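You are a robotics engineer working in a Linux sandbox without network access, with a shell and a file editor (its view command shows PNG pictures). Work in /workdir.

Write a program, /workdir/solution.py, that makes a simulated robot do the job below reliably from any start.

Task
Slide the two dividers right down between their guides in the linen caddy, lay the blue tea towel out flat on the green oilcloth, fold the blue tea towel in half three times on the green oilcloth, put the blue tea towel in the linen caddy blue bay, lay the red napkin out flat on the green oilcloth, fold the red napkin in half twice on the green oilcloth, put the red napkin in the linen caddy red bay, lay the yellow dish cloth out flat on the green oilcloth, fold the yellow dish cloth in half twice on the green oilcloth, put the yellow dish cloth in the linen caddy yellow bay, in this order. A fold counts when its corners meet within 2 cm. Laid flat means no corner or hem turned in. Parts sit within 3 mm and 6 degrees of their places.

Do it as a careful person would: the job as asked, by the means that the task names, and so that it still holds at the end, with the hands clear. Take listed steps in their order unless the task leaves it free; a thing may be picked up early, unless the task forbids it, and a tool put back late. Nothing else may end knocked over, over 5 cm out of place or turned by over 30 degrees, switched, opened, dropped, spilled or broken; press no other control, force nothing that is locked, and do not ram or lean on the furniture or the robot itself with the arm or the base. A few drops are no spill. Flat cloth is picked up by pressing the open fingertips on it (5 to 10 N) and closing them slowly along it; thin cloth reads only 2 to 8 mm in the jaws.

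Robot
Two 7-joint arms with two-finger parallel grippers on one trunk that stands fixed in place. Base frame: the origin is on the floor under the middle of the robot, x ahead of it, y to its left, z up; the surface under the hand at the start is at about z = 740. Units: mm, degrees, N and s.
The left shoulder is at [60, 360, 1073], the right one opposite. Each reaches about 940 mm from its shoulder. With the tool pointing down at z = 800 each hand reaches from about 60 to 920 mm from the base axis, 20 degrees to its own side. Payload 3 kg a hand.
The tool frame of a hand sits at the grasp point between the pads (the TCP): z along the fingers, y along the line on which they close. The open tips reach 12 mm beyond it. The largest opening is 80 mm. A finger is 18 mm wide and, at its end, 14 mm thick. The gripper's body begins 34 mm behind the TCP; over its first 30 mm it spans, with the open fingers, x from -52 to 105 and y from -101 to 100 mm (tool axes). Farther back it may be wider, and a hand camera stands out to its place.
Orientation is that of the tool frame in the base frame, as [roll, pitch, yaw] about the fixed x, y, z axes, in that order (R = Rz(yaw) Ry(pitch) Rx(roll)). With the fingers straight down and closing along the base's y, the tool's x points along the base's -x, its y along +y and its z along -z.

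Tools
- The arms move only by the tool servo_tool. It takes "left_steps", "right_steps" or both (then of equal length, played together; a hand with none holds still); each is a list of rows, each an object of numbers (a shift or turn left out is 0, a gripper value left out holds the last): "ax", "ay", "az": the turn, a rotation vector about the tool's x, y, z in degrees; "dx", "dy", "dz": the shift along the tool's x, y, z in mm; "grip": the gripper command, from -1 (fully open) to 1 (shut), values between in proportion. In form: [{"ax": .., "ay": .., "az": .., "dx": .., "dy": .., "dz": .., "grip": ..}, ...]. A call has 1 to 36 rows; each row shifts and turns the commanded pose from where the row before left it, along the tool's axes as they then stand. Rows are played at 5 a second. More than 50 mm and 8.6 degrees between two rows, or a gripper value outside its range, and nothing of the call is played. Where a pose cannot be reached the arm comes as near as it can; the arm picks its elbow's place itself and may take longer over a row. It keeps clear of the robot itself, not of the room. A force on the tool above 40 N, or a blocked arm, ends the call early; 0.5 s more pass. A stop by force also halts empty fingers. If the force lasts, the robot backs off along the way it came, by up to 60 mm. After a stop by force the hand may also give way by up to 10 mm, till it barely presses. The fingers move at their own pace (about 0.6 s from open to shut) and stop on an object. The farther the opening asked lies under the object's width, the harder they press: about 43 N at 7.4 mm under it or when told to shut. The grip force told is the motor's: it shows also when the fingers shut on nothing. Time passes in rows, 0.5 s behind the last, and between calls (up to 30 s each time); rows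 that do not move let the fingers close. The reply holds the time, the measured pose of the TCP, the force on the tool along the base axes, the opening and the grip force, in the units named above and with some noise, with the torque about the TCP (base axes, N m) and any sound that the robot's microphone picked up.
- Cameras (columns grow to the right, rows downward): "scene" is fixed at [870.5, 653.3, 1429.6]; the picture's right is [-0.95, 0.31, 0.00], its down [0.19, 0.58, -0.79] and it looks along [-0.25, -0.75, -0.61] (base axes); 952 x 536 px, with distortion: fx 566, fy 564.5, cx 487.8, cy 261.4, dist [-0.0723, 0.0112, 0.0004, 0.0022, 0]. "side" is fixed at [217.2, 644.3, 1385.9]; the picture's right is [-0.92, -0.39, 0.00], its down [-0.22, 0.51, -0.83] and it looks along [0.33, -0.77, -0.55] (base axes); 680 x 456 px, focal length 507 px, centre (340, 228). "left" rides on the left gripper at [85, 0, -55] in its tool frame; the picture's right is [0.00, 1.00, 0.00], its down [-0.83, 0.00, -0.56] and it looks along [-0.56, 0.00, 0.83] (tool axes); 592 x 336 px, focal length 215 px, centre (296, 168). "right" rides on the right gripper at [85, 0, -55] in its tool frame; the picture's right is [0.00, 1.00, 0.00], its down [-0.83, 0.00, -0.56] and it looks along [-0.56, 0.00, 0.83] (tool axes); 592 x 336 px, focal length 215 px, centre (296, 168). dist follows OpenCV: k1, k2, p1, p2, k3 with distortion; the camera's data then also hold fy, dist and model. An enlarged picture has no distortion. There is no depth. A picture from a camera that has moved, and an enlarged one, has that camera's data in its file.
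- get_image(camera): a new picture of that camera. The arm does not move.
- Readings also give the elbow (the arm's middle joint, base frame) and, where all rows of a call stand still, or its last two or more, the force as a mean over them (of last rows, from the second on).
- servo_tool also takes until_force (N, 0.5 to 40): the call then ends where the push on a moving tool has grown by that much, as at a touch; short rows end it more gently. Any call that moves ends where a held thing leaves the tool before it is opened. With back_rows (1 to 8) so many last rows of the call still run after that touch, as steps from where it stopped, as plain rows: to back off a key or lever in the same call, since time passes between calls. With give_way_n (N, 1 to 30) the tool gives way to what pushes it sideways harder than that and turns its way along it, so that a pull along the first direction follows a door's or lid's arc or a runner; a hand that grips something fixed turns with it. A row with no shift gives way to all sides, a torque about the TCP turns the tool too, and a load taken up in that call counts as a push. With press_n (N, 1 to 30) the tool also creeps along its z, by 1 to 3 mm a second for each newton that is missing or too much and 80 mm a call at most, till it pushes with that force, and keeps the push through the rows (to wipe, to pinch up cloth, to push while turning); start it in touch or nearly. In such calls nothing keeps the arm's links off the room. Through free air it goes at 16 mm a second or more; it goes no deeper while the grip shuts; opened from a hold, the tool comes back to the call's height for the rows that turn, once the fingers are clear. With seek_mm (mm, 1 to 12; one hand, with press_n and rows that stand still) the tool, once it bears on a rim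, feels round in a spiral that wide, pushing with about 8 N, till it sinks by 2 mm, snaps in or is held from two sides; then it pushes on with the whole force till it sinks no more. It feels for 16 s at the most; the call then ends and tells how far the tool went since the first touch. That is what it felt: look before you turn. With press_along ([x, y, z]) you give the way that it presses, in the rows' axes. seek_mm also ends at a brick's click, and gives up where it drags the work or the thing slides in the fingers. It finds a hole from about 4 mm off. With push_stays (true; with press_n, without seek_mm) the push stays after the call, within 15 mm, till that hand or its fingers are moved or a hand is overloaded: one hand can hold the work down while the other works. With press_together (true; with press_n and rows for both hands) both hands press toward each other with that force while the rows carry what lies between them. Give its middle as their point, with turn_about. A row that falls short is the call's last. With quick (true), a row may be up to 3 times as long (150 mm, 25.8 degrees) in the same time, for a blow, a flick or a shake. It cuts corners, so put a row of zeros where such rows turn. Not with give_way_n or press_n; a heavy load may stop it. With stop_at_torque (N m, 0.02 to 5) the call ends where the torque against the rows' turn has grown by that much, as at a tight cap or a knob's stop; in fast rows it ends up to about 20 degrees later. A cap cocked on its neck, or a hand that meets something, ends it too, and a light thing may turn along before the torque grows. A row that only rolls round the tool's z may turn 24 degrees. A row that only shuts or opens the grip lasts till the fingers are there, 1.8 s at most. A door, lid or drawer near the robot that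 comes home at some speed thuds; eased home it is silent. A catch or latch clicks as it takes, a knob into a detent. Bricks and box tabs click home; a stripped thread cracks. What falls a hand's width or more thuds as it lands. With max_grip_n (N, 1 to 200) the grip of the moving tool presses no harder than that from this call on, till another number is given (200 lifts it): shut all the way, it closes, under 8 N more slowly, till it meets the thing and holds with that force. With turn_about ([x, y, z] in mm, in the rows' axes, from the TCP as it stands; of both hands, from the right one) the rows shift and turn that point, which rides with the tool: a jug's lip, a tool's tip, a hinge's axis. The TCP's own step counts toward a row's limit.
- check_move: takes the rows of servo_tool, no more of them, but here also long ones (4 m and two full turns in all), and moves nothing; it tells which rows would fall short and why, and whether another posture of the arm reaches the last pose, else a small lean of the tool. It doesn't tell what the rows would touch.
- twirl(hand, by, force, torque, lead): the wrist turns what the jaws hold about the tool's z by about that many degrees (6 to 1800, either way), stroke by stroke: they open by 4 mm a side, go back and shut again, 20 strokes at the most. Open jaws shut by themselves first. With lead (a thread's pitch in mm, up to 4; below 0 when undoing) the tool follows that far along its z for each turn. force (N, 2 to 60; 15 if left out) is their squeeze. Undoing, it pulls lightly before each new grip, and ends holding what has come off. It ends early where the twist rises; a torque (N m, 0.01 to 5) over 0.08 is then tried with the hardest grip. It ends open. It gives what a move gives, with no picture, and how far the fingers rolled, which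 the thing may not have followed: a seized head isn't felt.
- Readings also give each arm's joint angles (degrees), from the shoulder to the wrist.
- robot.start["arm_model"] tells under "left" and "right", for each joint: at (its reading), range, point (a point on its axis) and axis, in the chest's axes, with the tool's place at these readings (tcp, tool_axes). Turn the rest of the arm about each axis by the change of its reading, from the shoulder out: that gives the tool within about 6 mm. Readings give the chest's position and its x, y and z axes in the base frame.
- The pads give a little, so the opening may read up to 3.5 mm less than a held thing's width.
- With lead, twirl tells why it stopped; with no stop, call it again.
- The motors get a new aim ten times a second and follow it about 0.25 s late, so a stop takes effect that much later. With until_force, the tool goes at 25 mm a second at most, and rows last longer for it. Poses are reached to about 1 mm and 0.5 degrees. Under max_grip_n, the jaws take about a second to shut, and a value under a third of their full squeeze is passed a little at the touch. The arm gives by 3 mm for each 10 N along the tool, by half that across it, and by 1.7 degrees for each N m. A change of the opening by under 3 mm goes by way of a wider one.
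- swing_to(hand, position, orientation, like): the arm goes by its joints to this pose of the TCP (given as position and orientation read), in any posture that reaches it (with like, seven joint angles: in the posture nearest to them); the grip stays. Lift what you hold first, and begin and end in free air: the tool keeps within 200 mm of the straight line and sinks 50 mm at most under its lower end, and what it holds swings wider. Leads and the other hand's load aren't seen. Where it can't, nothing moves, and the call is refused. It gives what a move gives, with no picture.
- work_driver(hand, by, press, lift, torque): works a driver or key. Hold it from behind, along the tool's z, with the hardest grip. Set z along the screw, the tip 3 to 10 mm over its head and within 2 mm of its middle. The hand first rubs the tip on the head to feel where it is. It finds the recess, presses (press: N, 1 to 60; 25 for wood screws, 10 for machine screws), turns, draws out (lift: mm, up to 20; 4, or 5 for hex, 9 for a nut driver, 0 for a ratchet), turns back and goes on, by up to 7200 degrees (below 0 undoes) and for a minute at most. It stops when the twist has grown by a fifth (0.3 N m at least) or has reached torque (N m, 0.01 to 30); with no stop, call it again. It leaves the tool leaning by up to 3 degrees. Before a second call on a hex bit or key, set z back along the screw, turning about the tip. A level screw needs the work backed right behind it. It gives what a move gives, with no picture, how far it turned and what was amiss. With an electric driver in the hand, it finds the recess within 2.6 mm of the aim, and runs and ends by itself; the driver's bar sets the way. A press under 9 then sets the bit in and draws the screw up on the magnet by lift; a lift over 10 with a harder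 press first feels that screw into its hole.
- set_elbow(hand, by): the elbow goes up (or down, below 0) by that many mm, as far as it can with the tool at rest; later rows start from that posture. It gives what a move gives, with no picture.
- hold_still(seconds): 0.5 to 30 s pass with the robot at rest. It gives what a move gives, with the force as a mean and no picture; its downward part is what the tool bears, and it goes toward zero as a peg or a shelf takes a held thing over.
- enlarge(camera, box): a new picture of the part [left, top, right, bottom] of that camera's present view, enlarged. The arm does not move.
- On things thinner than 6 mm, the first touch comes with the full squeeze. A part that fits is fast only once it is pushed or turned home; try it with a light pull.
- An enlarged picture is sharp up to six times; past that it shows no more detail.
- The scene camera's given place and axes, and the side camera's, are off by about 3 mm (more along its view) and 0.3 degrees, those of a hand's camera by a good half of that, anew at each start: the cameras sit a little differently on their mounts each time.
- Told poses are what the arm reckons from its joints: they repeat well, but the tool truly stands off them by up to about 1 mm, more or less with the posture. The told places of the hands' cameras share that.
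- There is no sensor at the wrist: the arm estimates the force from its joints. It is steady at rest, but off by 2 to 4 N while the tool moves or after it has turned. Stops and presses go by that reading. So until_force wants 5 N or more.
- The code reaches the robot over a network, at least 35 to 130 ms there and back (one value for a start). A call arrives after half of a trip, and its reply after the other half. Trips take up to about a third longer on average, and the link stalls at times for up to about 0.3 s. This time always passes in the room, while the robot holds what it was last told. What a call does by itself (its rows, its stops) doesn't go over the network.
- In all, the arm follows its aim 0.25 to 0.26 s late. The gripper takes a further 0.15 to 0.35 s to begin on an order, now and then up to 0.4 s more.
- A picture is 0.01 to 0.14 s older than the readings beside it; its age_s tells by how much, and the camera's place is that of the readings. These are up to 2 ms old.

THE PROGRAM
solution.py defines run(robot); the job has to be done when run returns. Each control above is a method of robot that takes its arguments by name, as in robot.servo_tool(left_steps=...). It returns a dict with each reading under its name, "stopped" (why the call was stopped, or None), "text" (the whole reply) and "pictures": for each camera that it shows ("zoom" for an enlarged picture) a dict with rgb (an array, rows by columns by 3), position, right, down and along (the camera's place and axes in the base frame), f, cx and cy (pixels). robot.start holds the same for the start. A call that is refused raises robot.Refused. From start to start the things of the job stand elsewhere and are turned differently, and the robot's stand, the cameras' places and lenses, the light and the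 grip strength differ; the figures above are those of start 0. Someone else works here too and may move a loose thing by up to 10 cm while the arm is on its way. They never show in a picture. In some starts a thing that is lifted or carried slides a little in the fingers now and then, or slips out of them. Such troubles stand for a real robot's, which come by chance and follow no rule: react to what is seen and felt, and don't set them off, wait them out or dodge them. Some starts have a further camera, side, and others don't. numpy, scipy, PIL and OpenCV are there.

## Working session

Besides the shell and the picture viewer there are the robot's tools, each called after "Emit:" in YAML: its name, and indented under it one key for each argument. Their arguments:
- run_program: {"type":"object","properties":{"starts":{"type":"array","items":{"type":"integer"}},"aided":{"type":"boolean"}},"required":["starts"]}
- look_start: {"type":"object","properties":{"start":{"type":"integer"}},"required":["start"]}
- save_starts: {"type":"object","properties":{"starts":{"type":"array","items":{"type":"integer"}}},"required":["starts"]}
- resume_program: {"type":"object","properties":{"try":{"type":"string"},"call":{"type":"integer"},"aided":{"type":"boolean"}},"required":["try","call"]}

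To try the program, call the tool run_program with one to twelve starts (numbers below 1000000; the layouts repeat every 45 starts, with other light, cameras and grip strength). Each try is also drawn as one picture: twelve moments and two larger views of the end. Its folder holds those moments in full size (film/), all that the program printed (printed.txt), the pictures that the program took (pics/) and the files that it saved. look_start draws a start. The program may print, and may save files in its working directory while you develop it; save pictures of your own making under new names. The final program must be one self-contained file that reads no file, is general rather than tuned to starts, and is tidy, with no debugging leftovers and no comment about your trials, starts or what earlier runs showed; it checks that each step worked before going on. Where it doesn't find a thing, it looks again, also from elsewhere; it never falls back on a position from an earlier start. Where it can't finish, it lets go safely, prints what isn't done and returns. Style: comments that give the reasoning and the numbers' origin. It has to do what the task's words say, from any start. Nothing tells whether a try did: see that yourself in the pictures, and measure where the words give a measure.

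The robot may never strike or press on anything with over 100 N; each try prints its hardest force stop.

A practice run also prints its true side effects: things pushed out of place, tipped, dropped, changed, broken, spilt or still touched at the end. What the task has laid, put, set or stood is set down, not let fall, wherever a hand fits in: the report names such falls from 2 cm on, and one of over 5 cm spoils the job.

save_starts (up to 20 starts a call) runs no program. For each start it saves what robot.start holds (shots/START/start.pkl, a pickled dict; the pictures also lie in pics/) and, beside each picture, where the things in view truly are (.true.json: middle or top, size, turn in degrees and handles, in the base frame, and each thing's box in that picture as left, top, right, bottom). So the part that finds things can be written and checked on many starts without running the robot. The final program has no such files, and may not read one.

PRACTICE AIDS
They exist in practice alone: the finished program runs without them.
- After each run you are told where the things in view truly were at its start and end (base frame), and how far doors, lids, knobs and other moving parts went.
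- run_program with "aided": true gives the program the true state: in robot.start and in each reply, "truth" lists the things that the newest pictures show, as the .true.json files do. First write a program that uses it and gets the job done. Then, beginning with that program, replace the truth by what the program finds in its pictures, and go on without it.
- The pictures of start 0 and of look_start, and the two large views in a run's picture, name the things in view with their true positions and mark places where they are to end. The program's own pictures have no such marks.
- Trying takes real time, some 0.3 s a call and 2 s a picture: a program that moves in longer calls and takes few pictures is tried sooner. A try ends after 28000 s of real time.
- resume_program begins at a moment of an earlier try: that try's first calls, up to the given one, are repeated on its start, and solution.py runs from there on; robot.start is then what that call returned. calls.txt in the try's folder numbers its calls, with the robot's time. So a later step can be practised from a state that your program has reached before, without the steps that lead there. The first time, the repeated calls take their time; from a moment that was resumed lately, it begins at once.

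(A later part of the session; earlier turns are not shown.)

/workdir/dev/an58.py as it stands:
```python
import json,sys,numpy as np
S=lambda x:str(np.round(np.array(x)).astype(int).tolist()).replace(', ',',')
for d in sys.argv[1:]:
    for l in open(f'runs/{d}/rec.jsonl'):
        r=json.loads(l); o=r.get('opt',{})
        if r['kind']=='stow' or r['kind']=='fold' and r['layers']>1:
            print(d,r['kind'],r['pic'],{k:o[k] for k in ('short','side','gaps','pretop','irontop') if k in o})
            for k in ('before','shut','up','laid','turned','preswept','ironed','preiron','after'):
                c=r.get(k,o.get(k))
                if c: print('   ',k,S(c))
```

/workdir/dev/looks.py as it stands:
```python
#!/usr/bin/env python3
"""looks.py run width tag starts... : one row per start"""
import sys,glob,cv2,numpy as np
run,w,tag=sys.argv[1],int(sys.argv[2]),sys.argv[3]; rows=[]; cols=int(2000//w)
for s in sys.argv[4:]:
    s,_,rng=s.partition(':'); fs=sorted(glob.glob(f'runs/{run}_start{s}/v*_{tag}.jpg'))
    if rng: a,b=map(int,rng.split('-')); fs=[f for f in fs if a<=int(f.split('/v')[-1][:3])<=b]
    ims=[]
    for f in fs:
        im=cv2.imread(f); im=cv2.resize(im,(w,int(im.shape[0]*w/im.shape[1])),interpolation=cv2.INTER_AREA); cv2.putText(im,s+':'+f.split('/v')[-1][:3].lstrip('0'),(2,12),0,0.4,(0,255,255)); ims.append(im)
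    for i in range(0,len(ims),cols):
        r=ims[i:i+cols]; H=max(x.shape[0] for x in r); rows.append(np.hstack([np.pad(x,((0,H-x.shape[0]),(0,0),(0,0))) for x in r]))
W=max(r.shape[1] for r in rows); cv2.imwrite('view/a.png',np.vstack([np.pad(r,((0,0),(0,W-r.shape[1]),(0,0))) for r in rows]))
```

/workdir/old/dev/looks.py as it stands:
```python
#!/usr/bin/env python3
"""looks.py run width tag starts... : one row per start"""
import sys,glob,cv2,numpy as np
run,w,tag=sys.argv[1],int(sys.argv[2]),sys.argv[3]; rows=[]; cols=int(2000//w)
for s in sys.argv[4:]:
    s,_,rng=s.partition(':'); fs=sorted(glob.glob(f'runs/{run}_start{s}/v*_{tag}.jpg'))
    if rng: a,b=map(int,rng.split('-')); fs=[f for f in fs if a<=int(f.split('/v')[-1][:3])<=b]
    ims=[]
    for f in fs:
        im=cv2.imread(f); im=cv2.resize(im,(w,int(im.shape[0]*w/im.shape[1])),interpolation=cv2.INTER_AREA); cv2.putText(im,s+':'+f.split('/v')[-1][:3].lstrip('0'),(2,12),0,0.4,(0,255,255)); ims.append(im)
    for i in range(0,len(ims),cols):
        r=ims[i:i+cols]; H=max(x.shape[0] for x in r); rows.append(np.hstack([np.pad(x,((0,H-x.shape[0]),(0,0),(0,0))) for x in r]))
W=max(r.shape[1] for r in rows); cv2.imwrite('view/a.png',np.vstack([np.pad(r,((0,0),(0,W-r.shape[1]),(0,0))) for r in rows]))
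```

```bash
cd /workdir; python3 dev/an34.py 058; grep -h -c Traceback runs/058_start*/log.txt | tr '\n' ' '
```

```text
90 b 24 H25 d36 A+67 D-58 D+68 A-62 i77 A-71 i79 A-82 20 73 78 |X not be laid flat
90 r d!28 31 d45 D+40 A!34 D-42 A+85 A-78 i100 FLAT177s |M1:4 |M2:19 |S:49
90 y P24 14 d28 d61 D+54 A-94 c94 A-72 i98 o97 c97 A+97 o100 FLAT218s |M1:4 |M2:5 |S:21
91 b 26 H26 d32 d33 D-50 A-84 A-70 i90 A-76 i90 A-77 i89 A-76 i90 A-77 i90 A-75 i91 A-78 i90 A-82 i99 c99 99 FLAT410s |R crease is out of reach| F99 99 FLAT414s |R crease is out of reach| |X be folded neatly F99
91 r 27 28 d42 H40 H18 33 33 d46 H46 H46 D+45 A-90 w78 i99 FLAT174s |M1:13 |M2:17 |S:42
91 y P22 21 d21 d36 d43 D-45 D+50 A-90 c91 w73 i98 c100 o100 w77 i101 FLAT247s |M1:15
93 b 25 H25 d44 D+37 D+43 A!22 d24 d28 D+46 D+47 D-48 A+62 A-57 i!71 i84 A-85 i99 FLAT366s |R crease is out of reach| F99 FLAT369s |R crease is out of reach| |X be folded neatly F99
93 r 28 27 d42 H40 H12 29 29 d42 H44 H45 A-56 H59 A!34 A-71 A+91 o86 i90 w73 i91 o94 c92 i100 FLAT291s |M1:4 |M2:80 |S:16
93 y P33 27 d39 D+36 D-42 D+50 A-93 A+89 o97 w77 i100 FLAT190s
94 b 23 H23 d35 D+25 A-59 A+86 d55 A+59 D-85 c87 87 87 w80 i93 b93 w!83 i98 FLAT274s |R crease is out of reach| F98 FLAT278s |R crease is out of reach| |X be folded neatly F98
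94 r 25 33 d43 H43 H41 H22 H17 24 24 d45 H45 D-50 A!34 A-51 A+76 A-77 i96 o94 i96 w79 i98 FLAT306s |M1:2 |M2:10 |S:17
94 y P33 34 d29 H27 H28 H32 d39 H39 d60 D+49 d32 d69 A+92 o97 FLAT244s
95 b 25 H25 d31 D+54 A-96 b96 FLAT108s |M1:31 |M2:32 |M4:32 |S:95
95 r P27 30 d31 D-40 A-51 A+77 A-82 i101 FLAT149s |M1:5 |M2:14 |S:18
95 y P24 23 d50 A!48 A-61 A+89 A-!71 i101 FLAT149s |M1:4 |M2:14 |S:13
97 b 26 H26 H26 H26 d44 D+55 A-65 A+92 b91 A-85 i99 FLAT193s |R crease is out of reach| F100 FLAT196s |R crease is out of reach| |X be folded neatly F100
97 r 28 34 d34 H37 H29 H14 27 27 d19 H27 H26 d48 D!32 D+38 D-29 D-42 d45 D+47 D+28 d25 d38 D+41 d31 A+94 o76 A+87 A+77 |X not be laid flat A-80
99 b 28 d36 D-55 A+98 c99 c99 c99 b98 w83 i100 A-79 i102 c101 FLAT227s |M1:4 |M2:14 |M4:15 |S:61
99 r P28 34 d62 A+100 c100 FLAT75s |M1:31 |M2:37 |S:31
99 y P27 26 d36 d36 D-46 A+98 FLAT111s |M1:4 |M2:11 |S:62
103 b 22 d31 A-64 D+90 w75 i93 A-84 i100 b100 FLAT123s |M1:2 |M2:12 |M4:10 |S:113
103 r P7 27 32 d48 D-55 A+95 o94 o98 w79 i102 FLAT130s |M1:4 |M2:4 |S:25
103 y P30 15 d37 A+41 A!41 A!41 A-72 A+91 o92 c92 c91 i93 c92 o94 w76 i100 FLAT265s |M1:11 |M2:33 |S:40
108 b 24 H24 H24 H24 d35 D+39 D-72 A+95 c95 c97 w82 i100 c99 w82 i100 FLAT216s |M1:10 |M2:5 |M4:5 |S:76
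108 r P27 34 d42 D+51 A-96 w79 i99 FLAT102s |M1:2 |M2:118 |S:17
108 y P31 29 d48 d51 D+48 A+49 A-95 c97 w76 i99 FLAT161s |M1:8 |M2:39 |S:78
109 b 24 H24 H24 d33 D+69 A-74 i98 c98 b98 A+89 A-83 i101 FLAT189s |R crease is out of reach| F101 FLAT192s |R crease is out of reach| |X be folded neatly F101
109 r 27 30 d26 H24 H14 H10 20 20 d24 H26 H17 d!15 27 27 d31 A-46 A+43 A+38 D-46 A-71 A+90 A-77 i100 FLAT356s |M1:3 |M2:101 |S:31
109 y P26 26 d36 D+47 D!36 A-45 D+87 c93 c100 c101 A-72 i101 o100 w78 i101 FLAT281s |M1:26
119 b 26 H26 H26 d28 d37 D+50 D-31 D+36 A-69 A-82 i96 b96 A+94 b94 A-81 i100 FLAT307s |R crease is out of reach| F100 FLAT311s |R crease is out of reach| |X be folded neatly F100
119 r 7 26 30 d!7 29 32 d39 H42 H36 H21 H12 23 23 d26 H29 d25 d40 d42 A-52 A+81 A-78 i100 FLAT305s |M1:11 |M2:191 |R napkin came out uneven| b36 H36 H36 H36 D-52 A+71 A-70 i97 FLAT494s |M1:36 |M2:186 |S:110 |R n hangs out of its bay| P38 |X be folded neatly 38
0 0 0 1 0 0 0 0 0 0 0 0 
```

```bash
cd /workdir; cat > dev/an59.py <<'EOF'
import json,sys,glob,numpy as np,itertools
S=lambda x:str(np.round(np.array(x)).astype(int).tolist()).replace(', ',',')
def E(c): 
    c=np.array(c); return round(max(np.linalg.norm(a[:2]-b[:2]) for a,b in itertools.combinations(c,2))) if len(c) else -1
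for kind in ('fold','stow'):
  for run in sys.argv[1:]:
    for d in sorted(glob.glob(f'runs/{run}_start*'),key=lambda d:int(d.split('start')[1])):
        try: L=open(d+'/rec.jsonl').readlines()
        except OSError: continue
        for l in L:
            r=json.loads(l); o=r.get('opt',{}); s=d.split('start')[1]
            if r['kind']!=kind or not len(r['after']): continue
            c=np.array(r['after']); b=np.array(r['before'])
            if kind=='fold' and r['layers']>1:
                k=np.argsort(b[:,1]+b[:,2]*3) if r['layers']==2 else np.argsort(b[:,2]); c=c[k]
                print(s,r['pic'],r['name'][0],'M',r['layers'],'sh',o.get('short'),'g',o.get('gaps'),[E(o[k]) for k in ('laid','preswept','ironed') if k in o],E(c),'top',[round(x-740) for x in (o.get('pretop',740),o.get('irontop',740),r['top'])],'l1',S(r['l1'][::2]),S(c[1:]-[c[0,0],c[0,1],740]))
            if kind=='stow':
                print(s,r['pic'],r['name'][0],'S','bite',o.get('bite'),'g',o.get('gaps'),o.get('upgap'),E(b),[E(o[k]) for k in ('shut','up','laid','preiron','ironed') if k in o],E(c),'top',[round(x-746) for x in (o.get('pretop',746),o.get('irontop',746),r['truth']['top_z'])],'astray',r.get('astray'))
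EOF
python3 dev/an59.py 058; tail -25 runs/058_start117/log.txt | cut -c1-220
```

```text
90 44 r M 2 sh -4 g [3.2] [74, 33, 27] 19 top [35, 36, 21] l1 [143,152] [[0,-3,8],[7,9,21],[6,-10,21]]
90 75 y M 2 sh 2 g [9.2] [64, 6, 6] 5 top [20, 20, 17] l1 [124,130] [[0,-2,5],[-2,3,11],[-3,-2,7]]
91 62 r M 2 sh 2 g [3.8] [65, 17, 17] 17 top [18, 18, 17] l1 [143,151] [[-10,10,7],[-15,8,10],[-14,5,7]]
93 66 r M 2 sh -4 g [5.0] [86, 86, 86] 80 top [28, 28, 30] l1 [146,142] [[0,1,2],[43,67,11],[2,2,16]]
94 61 r M 2 sh 2 g [7.0] [74, 10, 10] 10 top [18, 18, 17] l1 [149,149] [[0,-5,1],[-2,-10,3],[-4,-2,4]]
95 35 b M 2 sh 2 g [7.4] [70, 30, 31] 32 top [25, 25, 21] l1 [207,206] [[-29,-3,7],[-3,5,19],[-30,-10,6]]
95 42 b M 4 sh 6 g [8.9] [32, 32, 32] 32 top [43, 39, 23] l1 [115,114] [[-30,-12,5],[-29,-6,5],[-3,-1,14]]
95 68 r M 2 sh 2 g [3.1] [71, 16, 14] 14 top [20, 20, 16] l1 [148,147] [[1,-2,3],[4,-5,7],[10,-10,3]]
95 94 y M 2 sh -4 g [3.6] [85, 13, 14] 14 top [32, 32, 20] l1 [127,136] [[0,3,3],[-3,0,6],[2,-11,4]]
99 36 b M 2 sh 2 g [6.0] [53, 14, 14] 14 top [21, 19, 18] l1 [203,205] [[-2,2,5],[-1,-10,13],[1,-12,1]]
99 43 b M 4 sh 6 g [4.5] [14, 14, 14] 15 top [41, 36, 22] l1 [109,113] [[-2,12,4],[-3,15,5],[-3,4,9]]
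99 66 r M 2 sh -4 g [10.0] [48, 33, 38] 37 top [38, 18, 17] l1 [143,159] [[29,-14,11],[2,5,9],[-3,5,2]]
99 90 y M 2 sh -4 g [6.8] [75, 12, 12] 11 top [21, 20, 19] l1 [123,128] [[-1,-3,2],[10,-5,7],[4,-10,6]]
103 34 b M 2 sh 2 g [5.9] [53, 9, 9] 12 top [23, 23, 20] l1 [205,205] [[0,-1,3],[6,-7,12],[3,-12,12]]
103 41 b M 4 sh 6 g [3.6] [9, 10, 10] 10 top [29, 29, 26] l1 [99,102] [[0,-1,3],[4,-9,6],[6,-8,8]]
103 68 r M 2 sh -4 g [3.3] [65, 5, 5] 4 top [19, 20, 15] l1 [145,145] [[1,1,1],[2,4,9],[2,0,3]]
103 102 y M 2 sh -4 g [8.9] [45, 44, 39] 33 top [41, 29, 19] l1 [128,137] [[3,6,13],[1,33,8],[11,2,7]]
108 40 b M 2 sh -4 g [6.5] [65, 5, 5] 5 top [25, 20, 19] l1 [208,210] [[2,1,3],[-2,2,15],[-3,2,4]]
108 47 b M 4 sh 6 g [11.1] [5, 4, 4] 5 top [46, 43, 26] l1 [108,113] [[2,0,3],[-3,1,4],[-1,-1,6]]
108 72 r M 2 sh -4 g [3.0] [82, 114, 112] 118 top [25, 25, 22] l1 [134,132] [[1,1,1],[44,109,9],[24,86,8]]
108 100 y M 2 sh 2 g [3.8] [33, 53, 53] 39 top [37, 37, 18] l1 [128,165] [[-1,7,2],[0,9,17],[8,-29,1]]
109 58 r M 2 sh -4 g [2.9] [85, 89, 90] 101 top [32, 31, 27] l1 [124,161] [[0,3,2],[49,73,12],[4,-17,9]]
119 60 r M 2 sh -4 g [2.0] [188, 190, 191] 191 top [83, 21, 20] l1 [183,238] [[4,8,2],[-34,188,13],[65,28,4]]
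119 81 r M 2 sh 2 g [9.9] [190, 190, 185] 186 top [31, 30, 29] l1 [153,214] [[33,-14,9],[31,-7,8],[24,172,16]]
90 51 r S bite 44 g [3.2] 2.8 19 [23, 76, 54, 55, 54] 49 top [26, 25, 25] astray 0
90 82 y S bite 36 g [10.4] 3.6 5 [7, 38, 23, 22, 21] 21 top [25, 25, 24] astray 0
91 69 r S bite 44 g [5.1] 2.1 17 [22, 43, 38, 37, 38] 42 top [30, 30, 24] astray 0
93 73 r S bite 36 g [10.2] 10.2 80 [79, 46, 21, 21, 19] 16 top [24, 23, 22] astray 0
94 68 r S bite 36 g [2.3] 2.3 10 [13, 28, 17, 17, 17] 17 top [32, 25, 21] astray 0
95 49 b S bite 44 g [10.8] 6.7 32 [30, 46, 90, 90, 93] 95 top [34, 34, 34] astray 0
95 75 r S bite 36 g [9.8] 3.1 14 [14, 61, 20, 19, 21] 18 top [39, 26, 22] astray 0
95 101 y S bite 36 g [9.1] 3.6 14 [14, 51, 18, 17, 17] 13 top [32, 32, 31] astray 0
99 50 b S bite 44 g [7.5] 7.0 15 [13, 31, 51, 52, 53] 61 top [29, 29, 29] astray 0
99 73 r S bite 44 g [3.2] 3.0 37 [39, 33, 28, 26, 29] 31 top [27, 25, 23] astray 0
99 97 y S bite 44 g [11.0] 11.0 11 [13, 30, 68, 68, 68] 62 top [27, 26, 20] astray 0
103 48 b S bite 44 g [7.6] 6.3 10 [9, 43, 110, 112, 112] 113 top [28, 26, 24] astray 0
103 75 r S bite 44 g [3.3] 3.3 4 [11, 51, 27, 27, 27] 25 top [25, 23, 23] astray 0
103 109 y S bite 36 g [4.3] 4.0 33 [33, 63, 40, 39, 40] 40 top [38, 32, 24] astray 0
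108 54 b S bite 44 g [10.5] 4.1 5 [5, 44, 66, 68, 68] 76 top [41, 34, 26] astray 0
108 79 r S bite 44 g [4.9] 2.4 118 [107, 30, 14, 14, 14] 17 top [25, 24, 21] astray 0
108 107 y S bite 36 g [4.6] 3.8 39 [39, 56, 79, 79, 79] 78 top [46, 24, 23] astray 0
109 65 r S bite 44 g [2.9] 2.9 101 [102, 59, 26, 26, 26] 31 top [30, 27, 26] astray 0
119 88 r S bite 44 g [2.0] 2.0 186 [179, 114, 173, 166, 163] 110 top [55, 55, 59] astray 1788
[339 t=451 r=620] elbow right [31.6, -14.1, 15.5, 144.2, -13.2, 66.8, -36.9]
[342 t=452 r=622] FIT the divider that slipped was not found
[352 t=459 r=633] FIT the dividers were not found
[364 t=470 r=648] stray 67 [ 496.1 -498.5  770.4   90.1   -0.3  110.1] 4214/5019=0.84 (array([ 502., -494.,  769.]), [186.0, 6.0, 46.0], None)
[368 t=474 r=655] stray 68 [ 501.7 -499.3  765.6   90.    -0.8   93.2] 551/7803=0.07 (array([ 502., -494.,  769.]), [186.0, 6.0, 46.0], None)
[372 t=479 r=661] stray 69 [ 501.6 -491.9  769.7   89.9    0.1   96.5] 2238/8162=0.27 (array([ 502., -494.,  769.]), [186.0, 6.0, 46.0], None)
[376 t=484 r=668] stray 70 [ 501.9 -495.7  768.2   89.9   -0.7   93.7] 506/7897=0.06 (array([ 502., -494.,  769.]), [186.0, 6.0, 46.0], None)
[378 t=488 r=672] elbow right [33.9, -14.1, 13.2, 144.2, -14.0, 67.0, -36.4]
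[381 t=489 r=674] FIT the divider that slipped was not found
[391 t=497 r=685] FIT the dividers were not found
[403 t=506 r=698] stray 76 [ 491.3 -500.2  762.5   89.6   -0.7  108.6] 4331/5258=0.82 (array([ 502., -494.,  769.]), [186.0, 6.0, 46.0], None)
[407 t=512 r=707] stray 77 [ 502.1 -495.7  767.1   89.9   -0.5   92.1] 713/7716=0.09 (array([ 502., -494.,  769.]), [186.0, 6.0, 46.0], None)
[411 t=515 r=714] stray 78 [ 501.3 -492.5  768.    90.4    0.6   96.4] 1927/8185=0.24 (array([ 502., -494.,  769.]), [186.0, 6.0, 46.0], None)
[415 t=520 r=720] FIT the divider that slipped was not found
[415 t=520 r=720] Traceback (most recent call last):
  File "solution.py", line 2288, in run
    try: main(robot)
         ~~~~^^^^^^^
  File "solution.py", line 2276, in main
    b.arms.move({'left':b.aside('left')}); b.find_bays(); Fitter(b).fit_both(); say('DONE dividers')
                                                          ~~~~~~~~~~~~~~~~~~^^
  File "solution.py", line 1416, in fit_both
    raise Trouble("a divider could not be put in")
<run_path>.Trouble: a divider could not be put in
```

```bash
cd /workdir; python3 dev/looks.py 058 330 '[tsbf]' 99:42-50 103:40-48 108:46-54 99:89-97 108:99-107; python3 dev/an58.py 058_start103 058_start108 058_start99 | grep -A8 stow | grep -v -E "fold|preiron|ironed" | head -70
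```

```text
058_start103 stow 48 {'gaps': [7.6], 'pretop': 774.0, 'irontop': 772.0}
    before [[509,-251,743],[513,-259,746],[515,-258,748],[509,-250,741]]
    shut [[504,-255,743],[507,-262,749],[509,-262,750],[505,-254,741]]
    up [[505,-181,792],[500,-203,797],[501,-203,800],[515,-163,780]]
    laid [[510,-459,747],[516,-457,753],[513,-459,753],[447,-371,747]]
    after [[517,-460,747],[523,-457,753],[521,-459,754],[452,-370,747]]
--
058_start103 stow 75 {'gaps': [3.3], 'pretop': 771.0, 'irontop': 769.0}
    before [[496,-176,749],[496,-180,743],[494,-180,742],[495,-179,741]]
    shut [[490,-177,751],[492,-186,743],[489,-188,741],[489,-187,741]]
    up [[481,-101,821],[491,-92,801],[485,-71,795],[504,-55,777]]
    laid [[749,-319,756],[733,-334,757],[731,-316,754],[723,-325,754]]
    after [[748,-320,755],[731,-335,753],[727,-318,749],[723,-325,751]]
--
058_start103 stow 109 {'gaps': [4.3], 'pretop': 784.0, 'irontop': 778.0}
    before [[507,-156,747],[499,-152,753],[496,-158,741],[497,-125,748]]
    shut [[520,-168,747],[511,-164,753],[509,-171,741],[511,-138,749]]
    up [[526,-84,801],[502,-67,805],[521,-28,787],[518,-91,844]]
    laid [[560,-374,752],[570,-339,760],[565,-335,747],[595,-362,755]]
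    after [[563,-378,752],[571,-342,760],[566,-338,747],[591,-365,755]]
--
058_start108 stow 54 {'gaps': [10.5], 'pretop': 787.0, 'irontop': 780.0}
    before [[439,-299,746],[440,-298,741],[442,-298,743],[437,-297,744]]
    shut [[434,-311,750],[436,-310,741],[438,-310,743],[433,-308,743]]
    up [[446,-230,777],[469,-193,778],[463,-203,777],[451,-211,781]]
    laid [[489,-488,747],[437,-447,748],[459,-445,747],[454,-474,747]]
    after [[499,-495,747],[441,-446,747],[473,-451,747],[462,-477,747]]
--
058_start108 stow 79 {'gaps': [4.9], 'pretop': 771.0, 'irontop': 770.0}
    before [[442,-237,742],[443,-236,741],[486,-128,749],[466,-151,748]]
    shut [[441,-244,741],[442,-241,741],[495,-152,755],[464,-155,750]]
    up [[463,-122,770],[467,-113,773],[464,-143,784],[465,-139,762]]
    laid [[676,-372,749],[683,-372,747],[687,-374,756],[674,-380,772]]
    after [[684,-373,748],[689,-374,747],[690,-375,752],[674,-381,746]]
--
058_start108 stow 107 {'gaps': [4.6], 'pretop': 792.0, 'irontop': 770.0}
    before [[467,-232,741],[458,-196,742],[459,-203,741],[459,-194,757]]
    shut [[481,-240,741],[469,-206,742],[471,-213,741],[470,-203,758]]
    up [[497,-126,791],[488,-96,830],[456,-98,819],[492,-141,831]]
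    laid [[506,-437,757],[537,-409,747],[559,-378,747],[537,-426,764]]
    after [[512,-433,747],[544,-406,747],[565,-376,747],[544,-422,763]]
--
058_start99 stow 50 {'gaps': [7.5], 'pretop': 775.0, 'irontop': 775.0}
    before [[391,-326,749],[392,-318,744],[391,-315,745],[394,-330,741]]
    shut [[382,-328,756],[382,-320,744],[382,-319,745],[384,-332,741]]
    up [[391,-258,795],[410,-233,781],[411,-240,784],[397,-252,785]]
    laid [[425,-511,758],[396,-469,752],[412,-464,747],[426,-489,747]]
    after [[449,-513,756],[412,-466,752],[419,-460,747],[435,-489,747]]
--
058_start99 stow 73 {'gaps': [3.2], 'pretop': 773.0, 'irontop': 771.0}
    before [[376,-218,742],[408,-237,751],[379,-223,741],[381,-218,749]]
    shut [[380,-236,742],[413,-255,751],[382,-242,742],[385,-228,749]]
    up [[380,-121,813],[396,-130,794],[387,-99,791],[391,-132,823]]
    laid [[644,-375,749],[629,-395,760],[633,-368,749],[654,-383,755]]
    after [[640,-375,748],[626,-395,759],[630,-369,749],[652,-379,754]]
--
058_start99 stow 97 {'gaps': [11.0], 'pretop': 773.0, 'irontop': 772.0}
    before [[409,-215,747],[399,-210,741],[398,-213,742],[403,-220,746]]
    shut [[402,-218,747],[392,-211,741],[391,-215,742],[396,-223,746]]
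    up [[407,-152,813],[407,-128,780],[402,-147,784],[409,-158,795]]
    laid [[488,-388,754],[526,-429,747],[467,-395,747],[470,-394,749]]
    after [[490,-384,751],[520,-431,747],[469,-396,747],[472,-395,750]]
```

View /workdir/view/a.png

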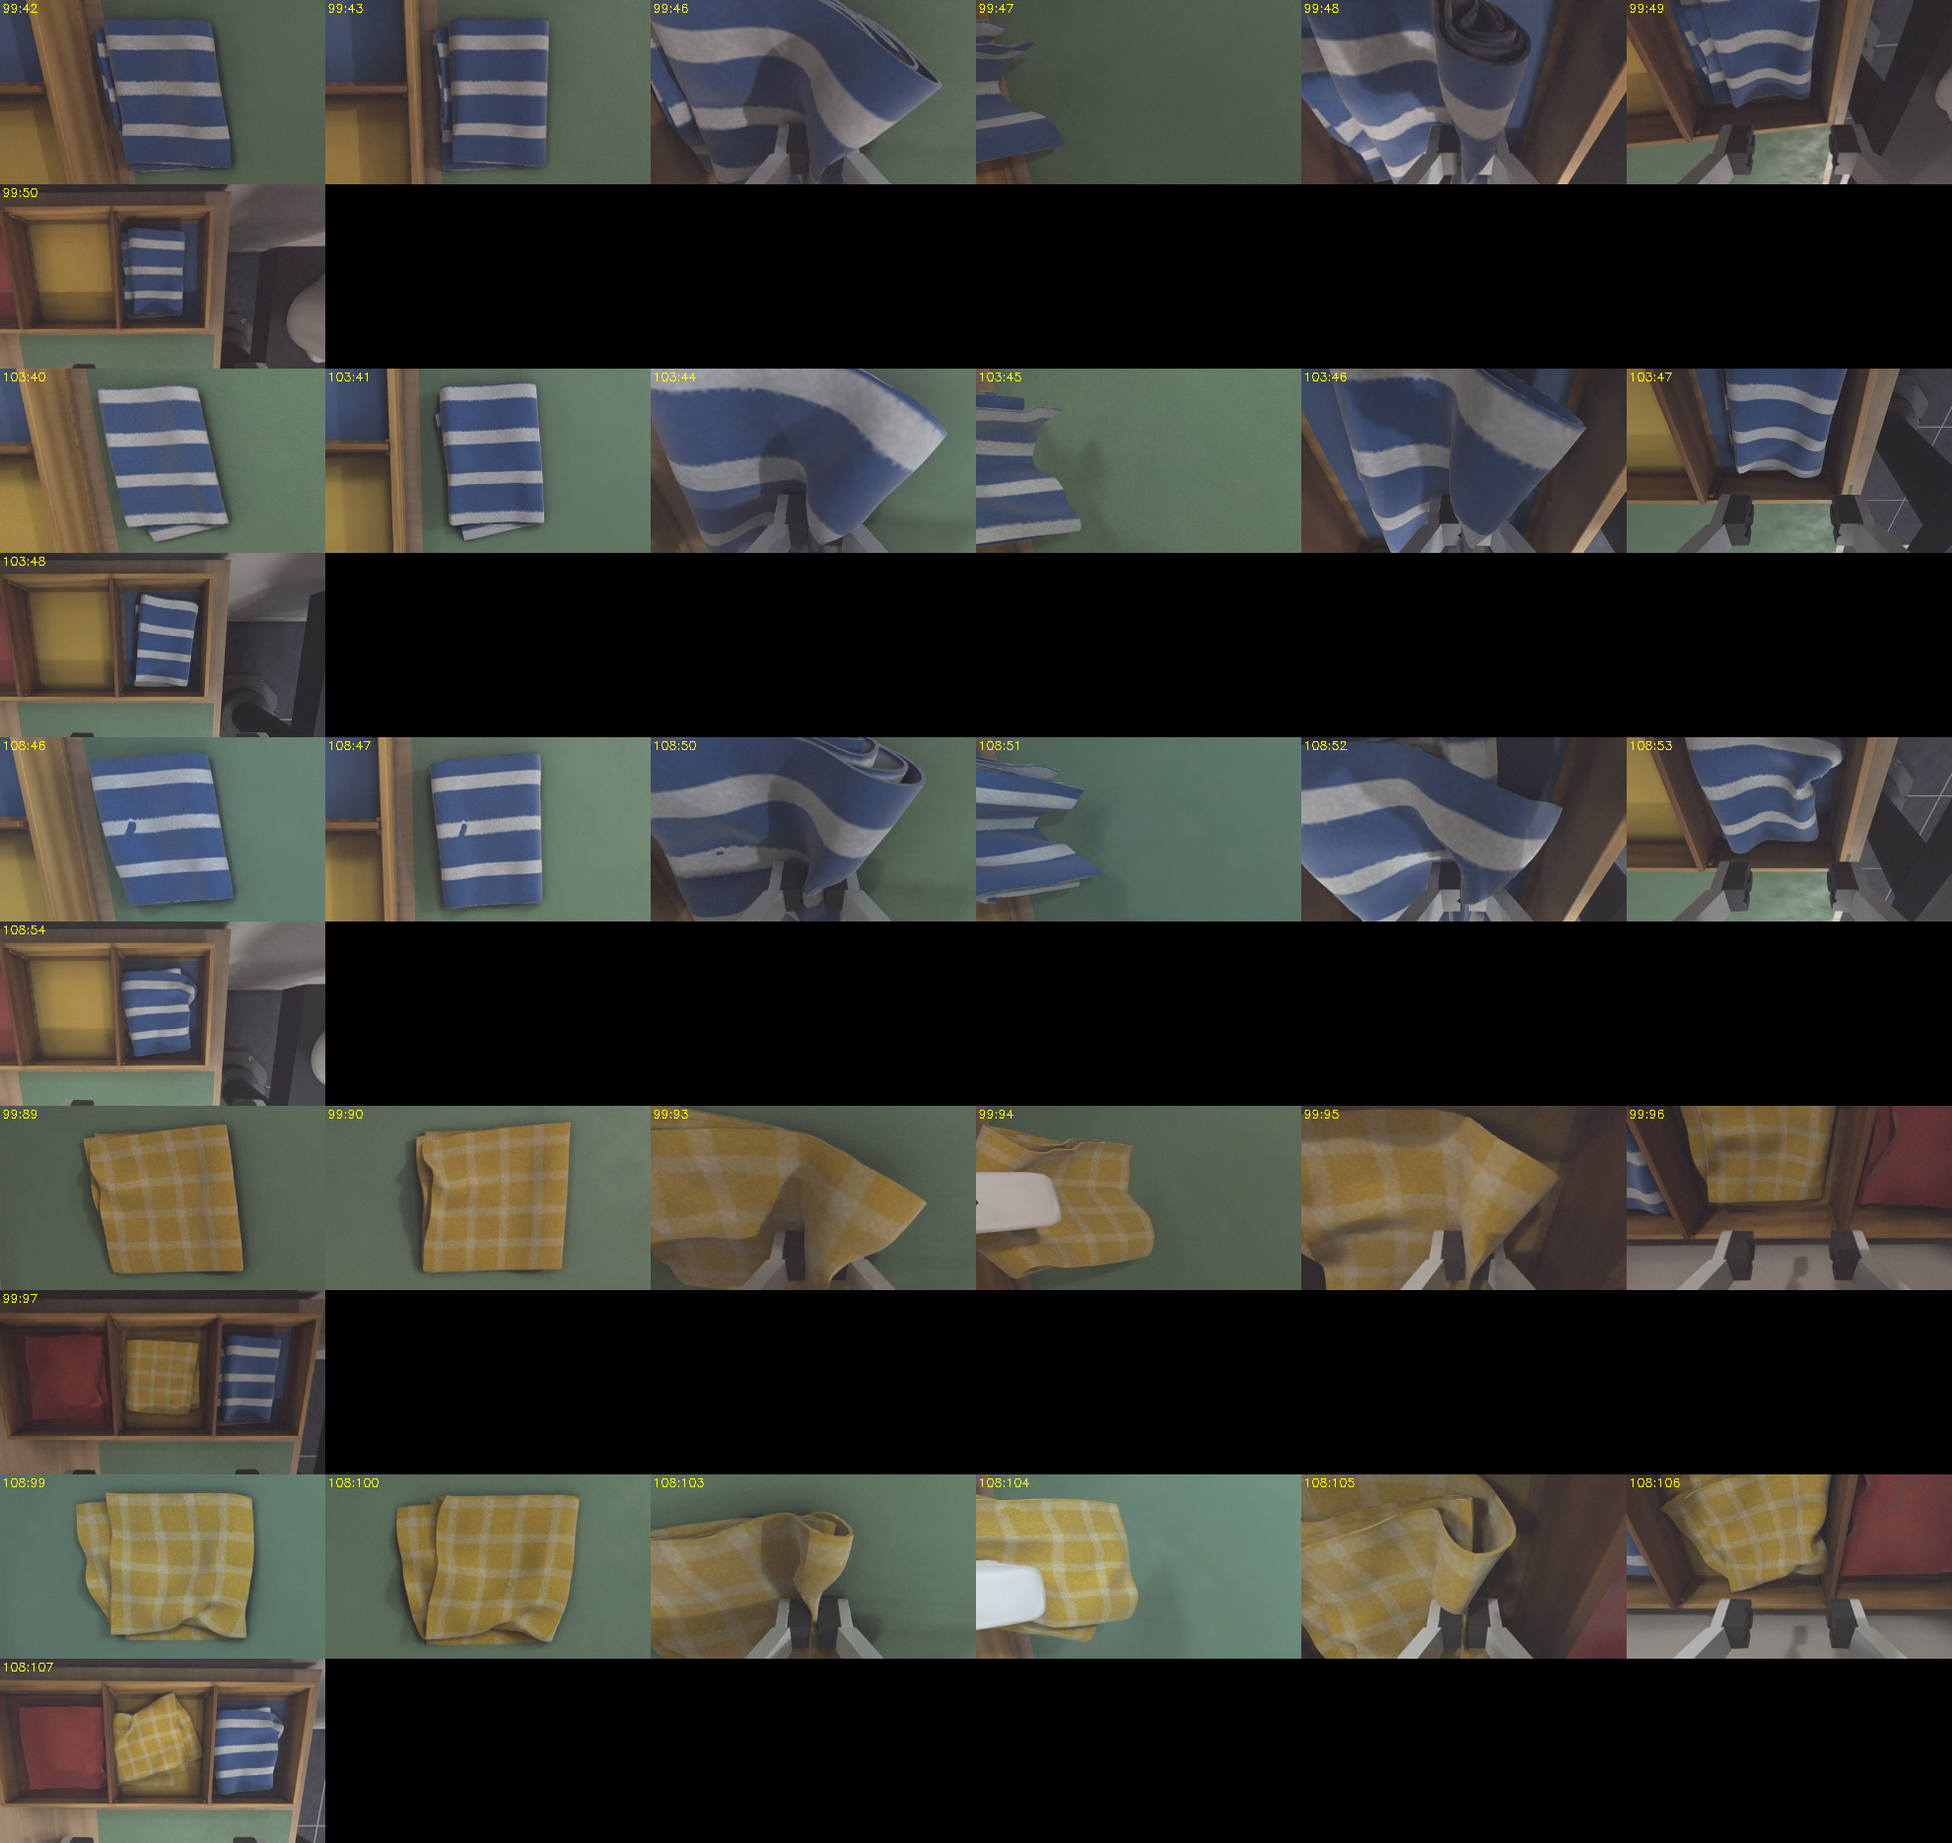

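```bash
cd /workdir; python3 dev/looks.py 058 285 '[tuf]' 93:59-65 108:65-71 109:51-57 119:53-59 119:74-80 103:95-101 108:93-99 103:61-67 94:54-60; python3 dev/an58.py 058_start93 058_start108 058_start109 058_start119 | grep -A7 fold | grep -v -E "ironed|preswept|turned|--" | head -70
```

```text
058_start93 fold 66 {'short': -4, 'gaps': [5.0], 'pretop': 768.0, 'irontop': 768.0}
    before [[494,62,743],[494,58,742],[493,-235,741],[493,-233,742]]
    shut [[515,54,741],[518,51,741],[493,-233,741],[493,-230,742]]
    laid [[504,-164,757],[522,-155,749],[484,-232,741],[484,-230,742]]
    after [[485,-227,756],[526,-162,751],[483,-229,741],[483,-228,742]]
058_start108 fold 40 {'short': -4, 'gaps': [6.5], 'pretop': 765.0, 'irontop': 760.0}
    before [[446,107,741],[443,-310,741],[446,-309,747],[446,97,749]]
    shut [[463,98,741],[441,-306,741],[444,-304,747],[457,90,753]]
    laid [[450,-240,752],[442,-305,741],[445,-304,747],[448,-258,774]]
    after [[440,-300,755],[442,-302,741],[444,-301,743],[439,-300,744]]
058_start108 fold 47 {'short': 6, 'gaps': [11.1], 'pretop': 786.0, 'irontop': 783.0}
    before [[440,-300,755],[442,-302,741],[444,-301,743],[439,-300,744]]
    shut [[438,-300,755],[440,-302,741],[442,-301,743],[437,-299,743]]
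    laid [[439,-303,756],[439,-304,741],[442,-303,743],[437,-301,744]]
    after [[439,-299,746],[440,-298,741],[442,-298,743],[437,-297,744]]
058_start108 fold 72 {'short': -4, 'gaps': [3.0], 'pretop': 765.0, 'irontop': 765.0}
    before [[443,-239,741],[444,-237,741],[443,59,742],[444,58,743]]
    shut [[442,-236,741],[443,-236,741],[471,41,754],[472,39,755]]
    laid [[441,-238,743],[443,-237,741],[487,-170,769],[484,-171,773]]
    after [[442,-237,742],[443,-236,741],[486,-128,749],[466,-151,748]]
058_start108 fold 100 {'short': 2, 'gaps': [3.8], 'pretop': 777.0, 'irontop': 777.0}
    before [[458,42,747],[454,-210,743],[454,-218,741],[456,37,741]]
    shut [[482,6,792],[457,-198,743],[458,-205,741],[474,11,753]]
    laid [[467,-193,786],[458,-202,742],[459,-209,741],[470,-178,757]]
    after [[467,-232,741],[458,-196,742],[459,-203,741],[459,-194,757]]
058_start109 fold 58 {'short': -4, 'gaps': [2.9], 'pretop': 772.0, 'irontop': 771.0}
    before [[392,-240,741],[391,52,744],[390,52,745],[394,-238,746]]
    shut [[393,-237,741],[409,47,749],[409,49,750],[394,-235,746]]
    laid [[396,-237,741],[440,-164,759],[409,-174,761],[397,-234,747]]
    after [[393,-243,741],[442,-170,752],[397,-260,749],[393,-240,742]]
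058_start119 fold 60 {'short': -4, 'gaps': [2.0], 'pretop': 823.0, 'irontop': 761.0}
    before [[443,-191,741],[445,104,741],[445,105,749],[448,-181,742]]
    shut [[443,-200,741],[457,88,741],[459,90,759],[448,-189,742]]
    laid [[442,-201,741],[413,-15,749],[445,-155,764],[447,-191,742]]
    after [[446,-204,741],[412,-16,753],[511,-176,744],[450,-196,742]]
058_start119 fold 81 {'short': 2, 'gaps': [9.9], 'pretop': 771.0, 'irontop': 770.0}
    before [[451,100,745],[453,113,754],[430,-179,741],[463,-193,751]]
    shut [[455,85,766],[469,101,765],[431,-176,741],[463,-190,751]]
    laid [[448,-155,754],[450,1,754],[431,-176,741],[463,-189,752]]
    after [[462,-184,748],[455,-5,756],[431,-177,741],[464,-191,749]]
```

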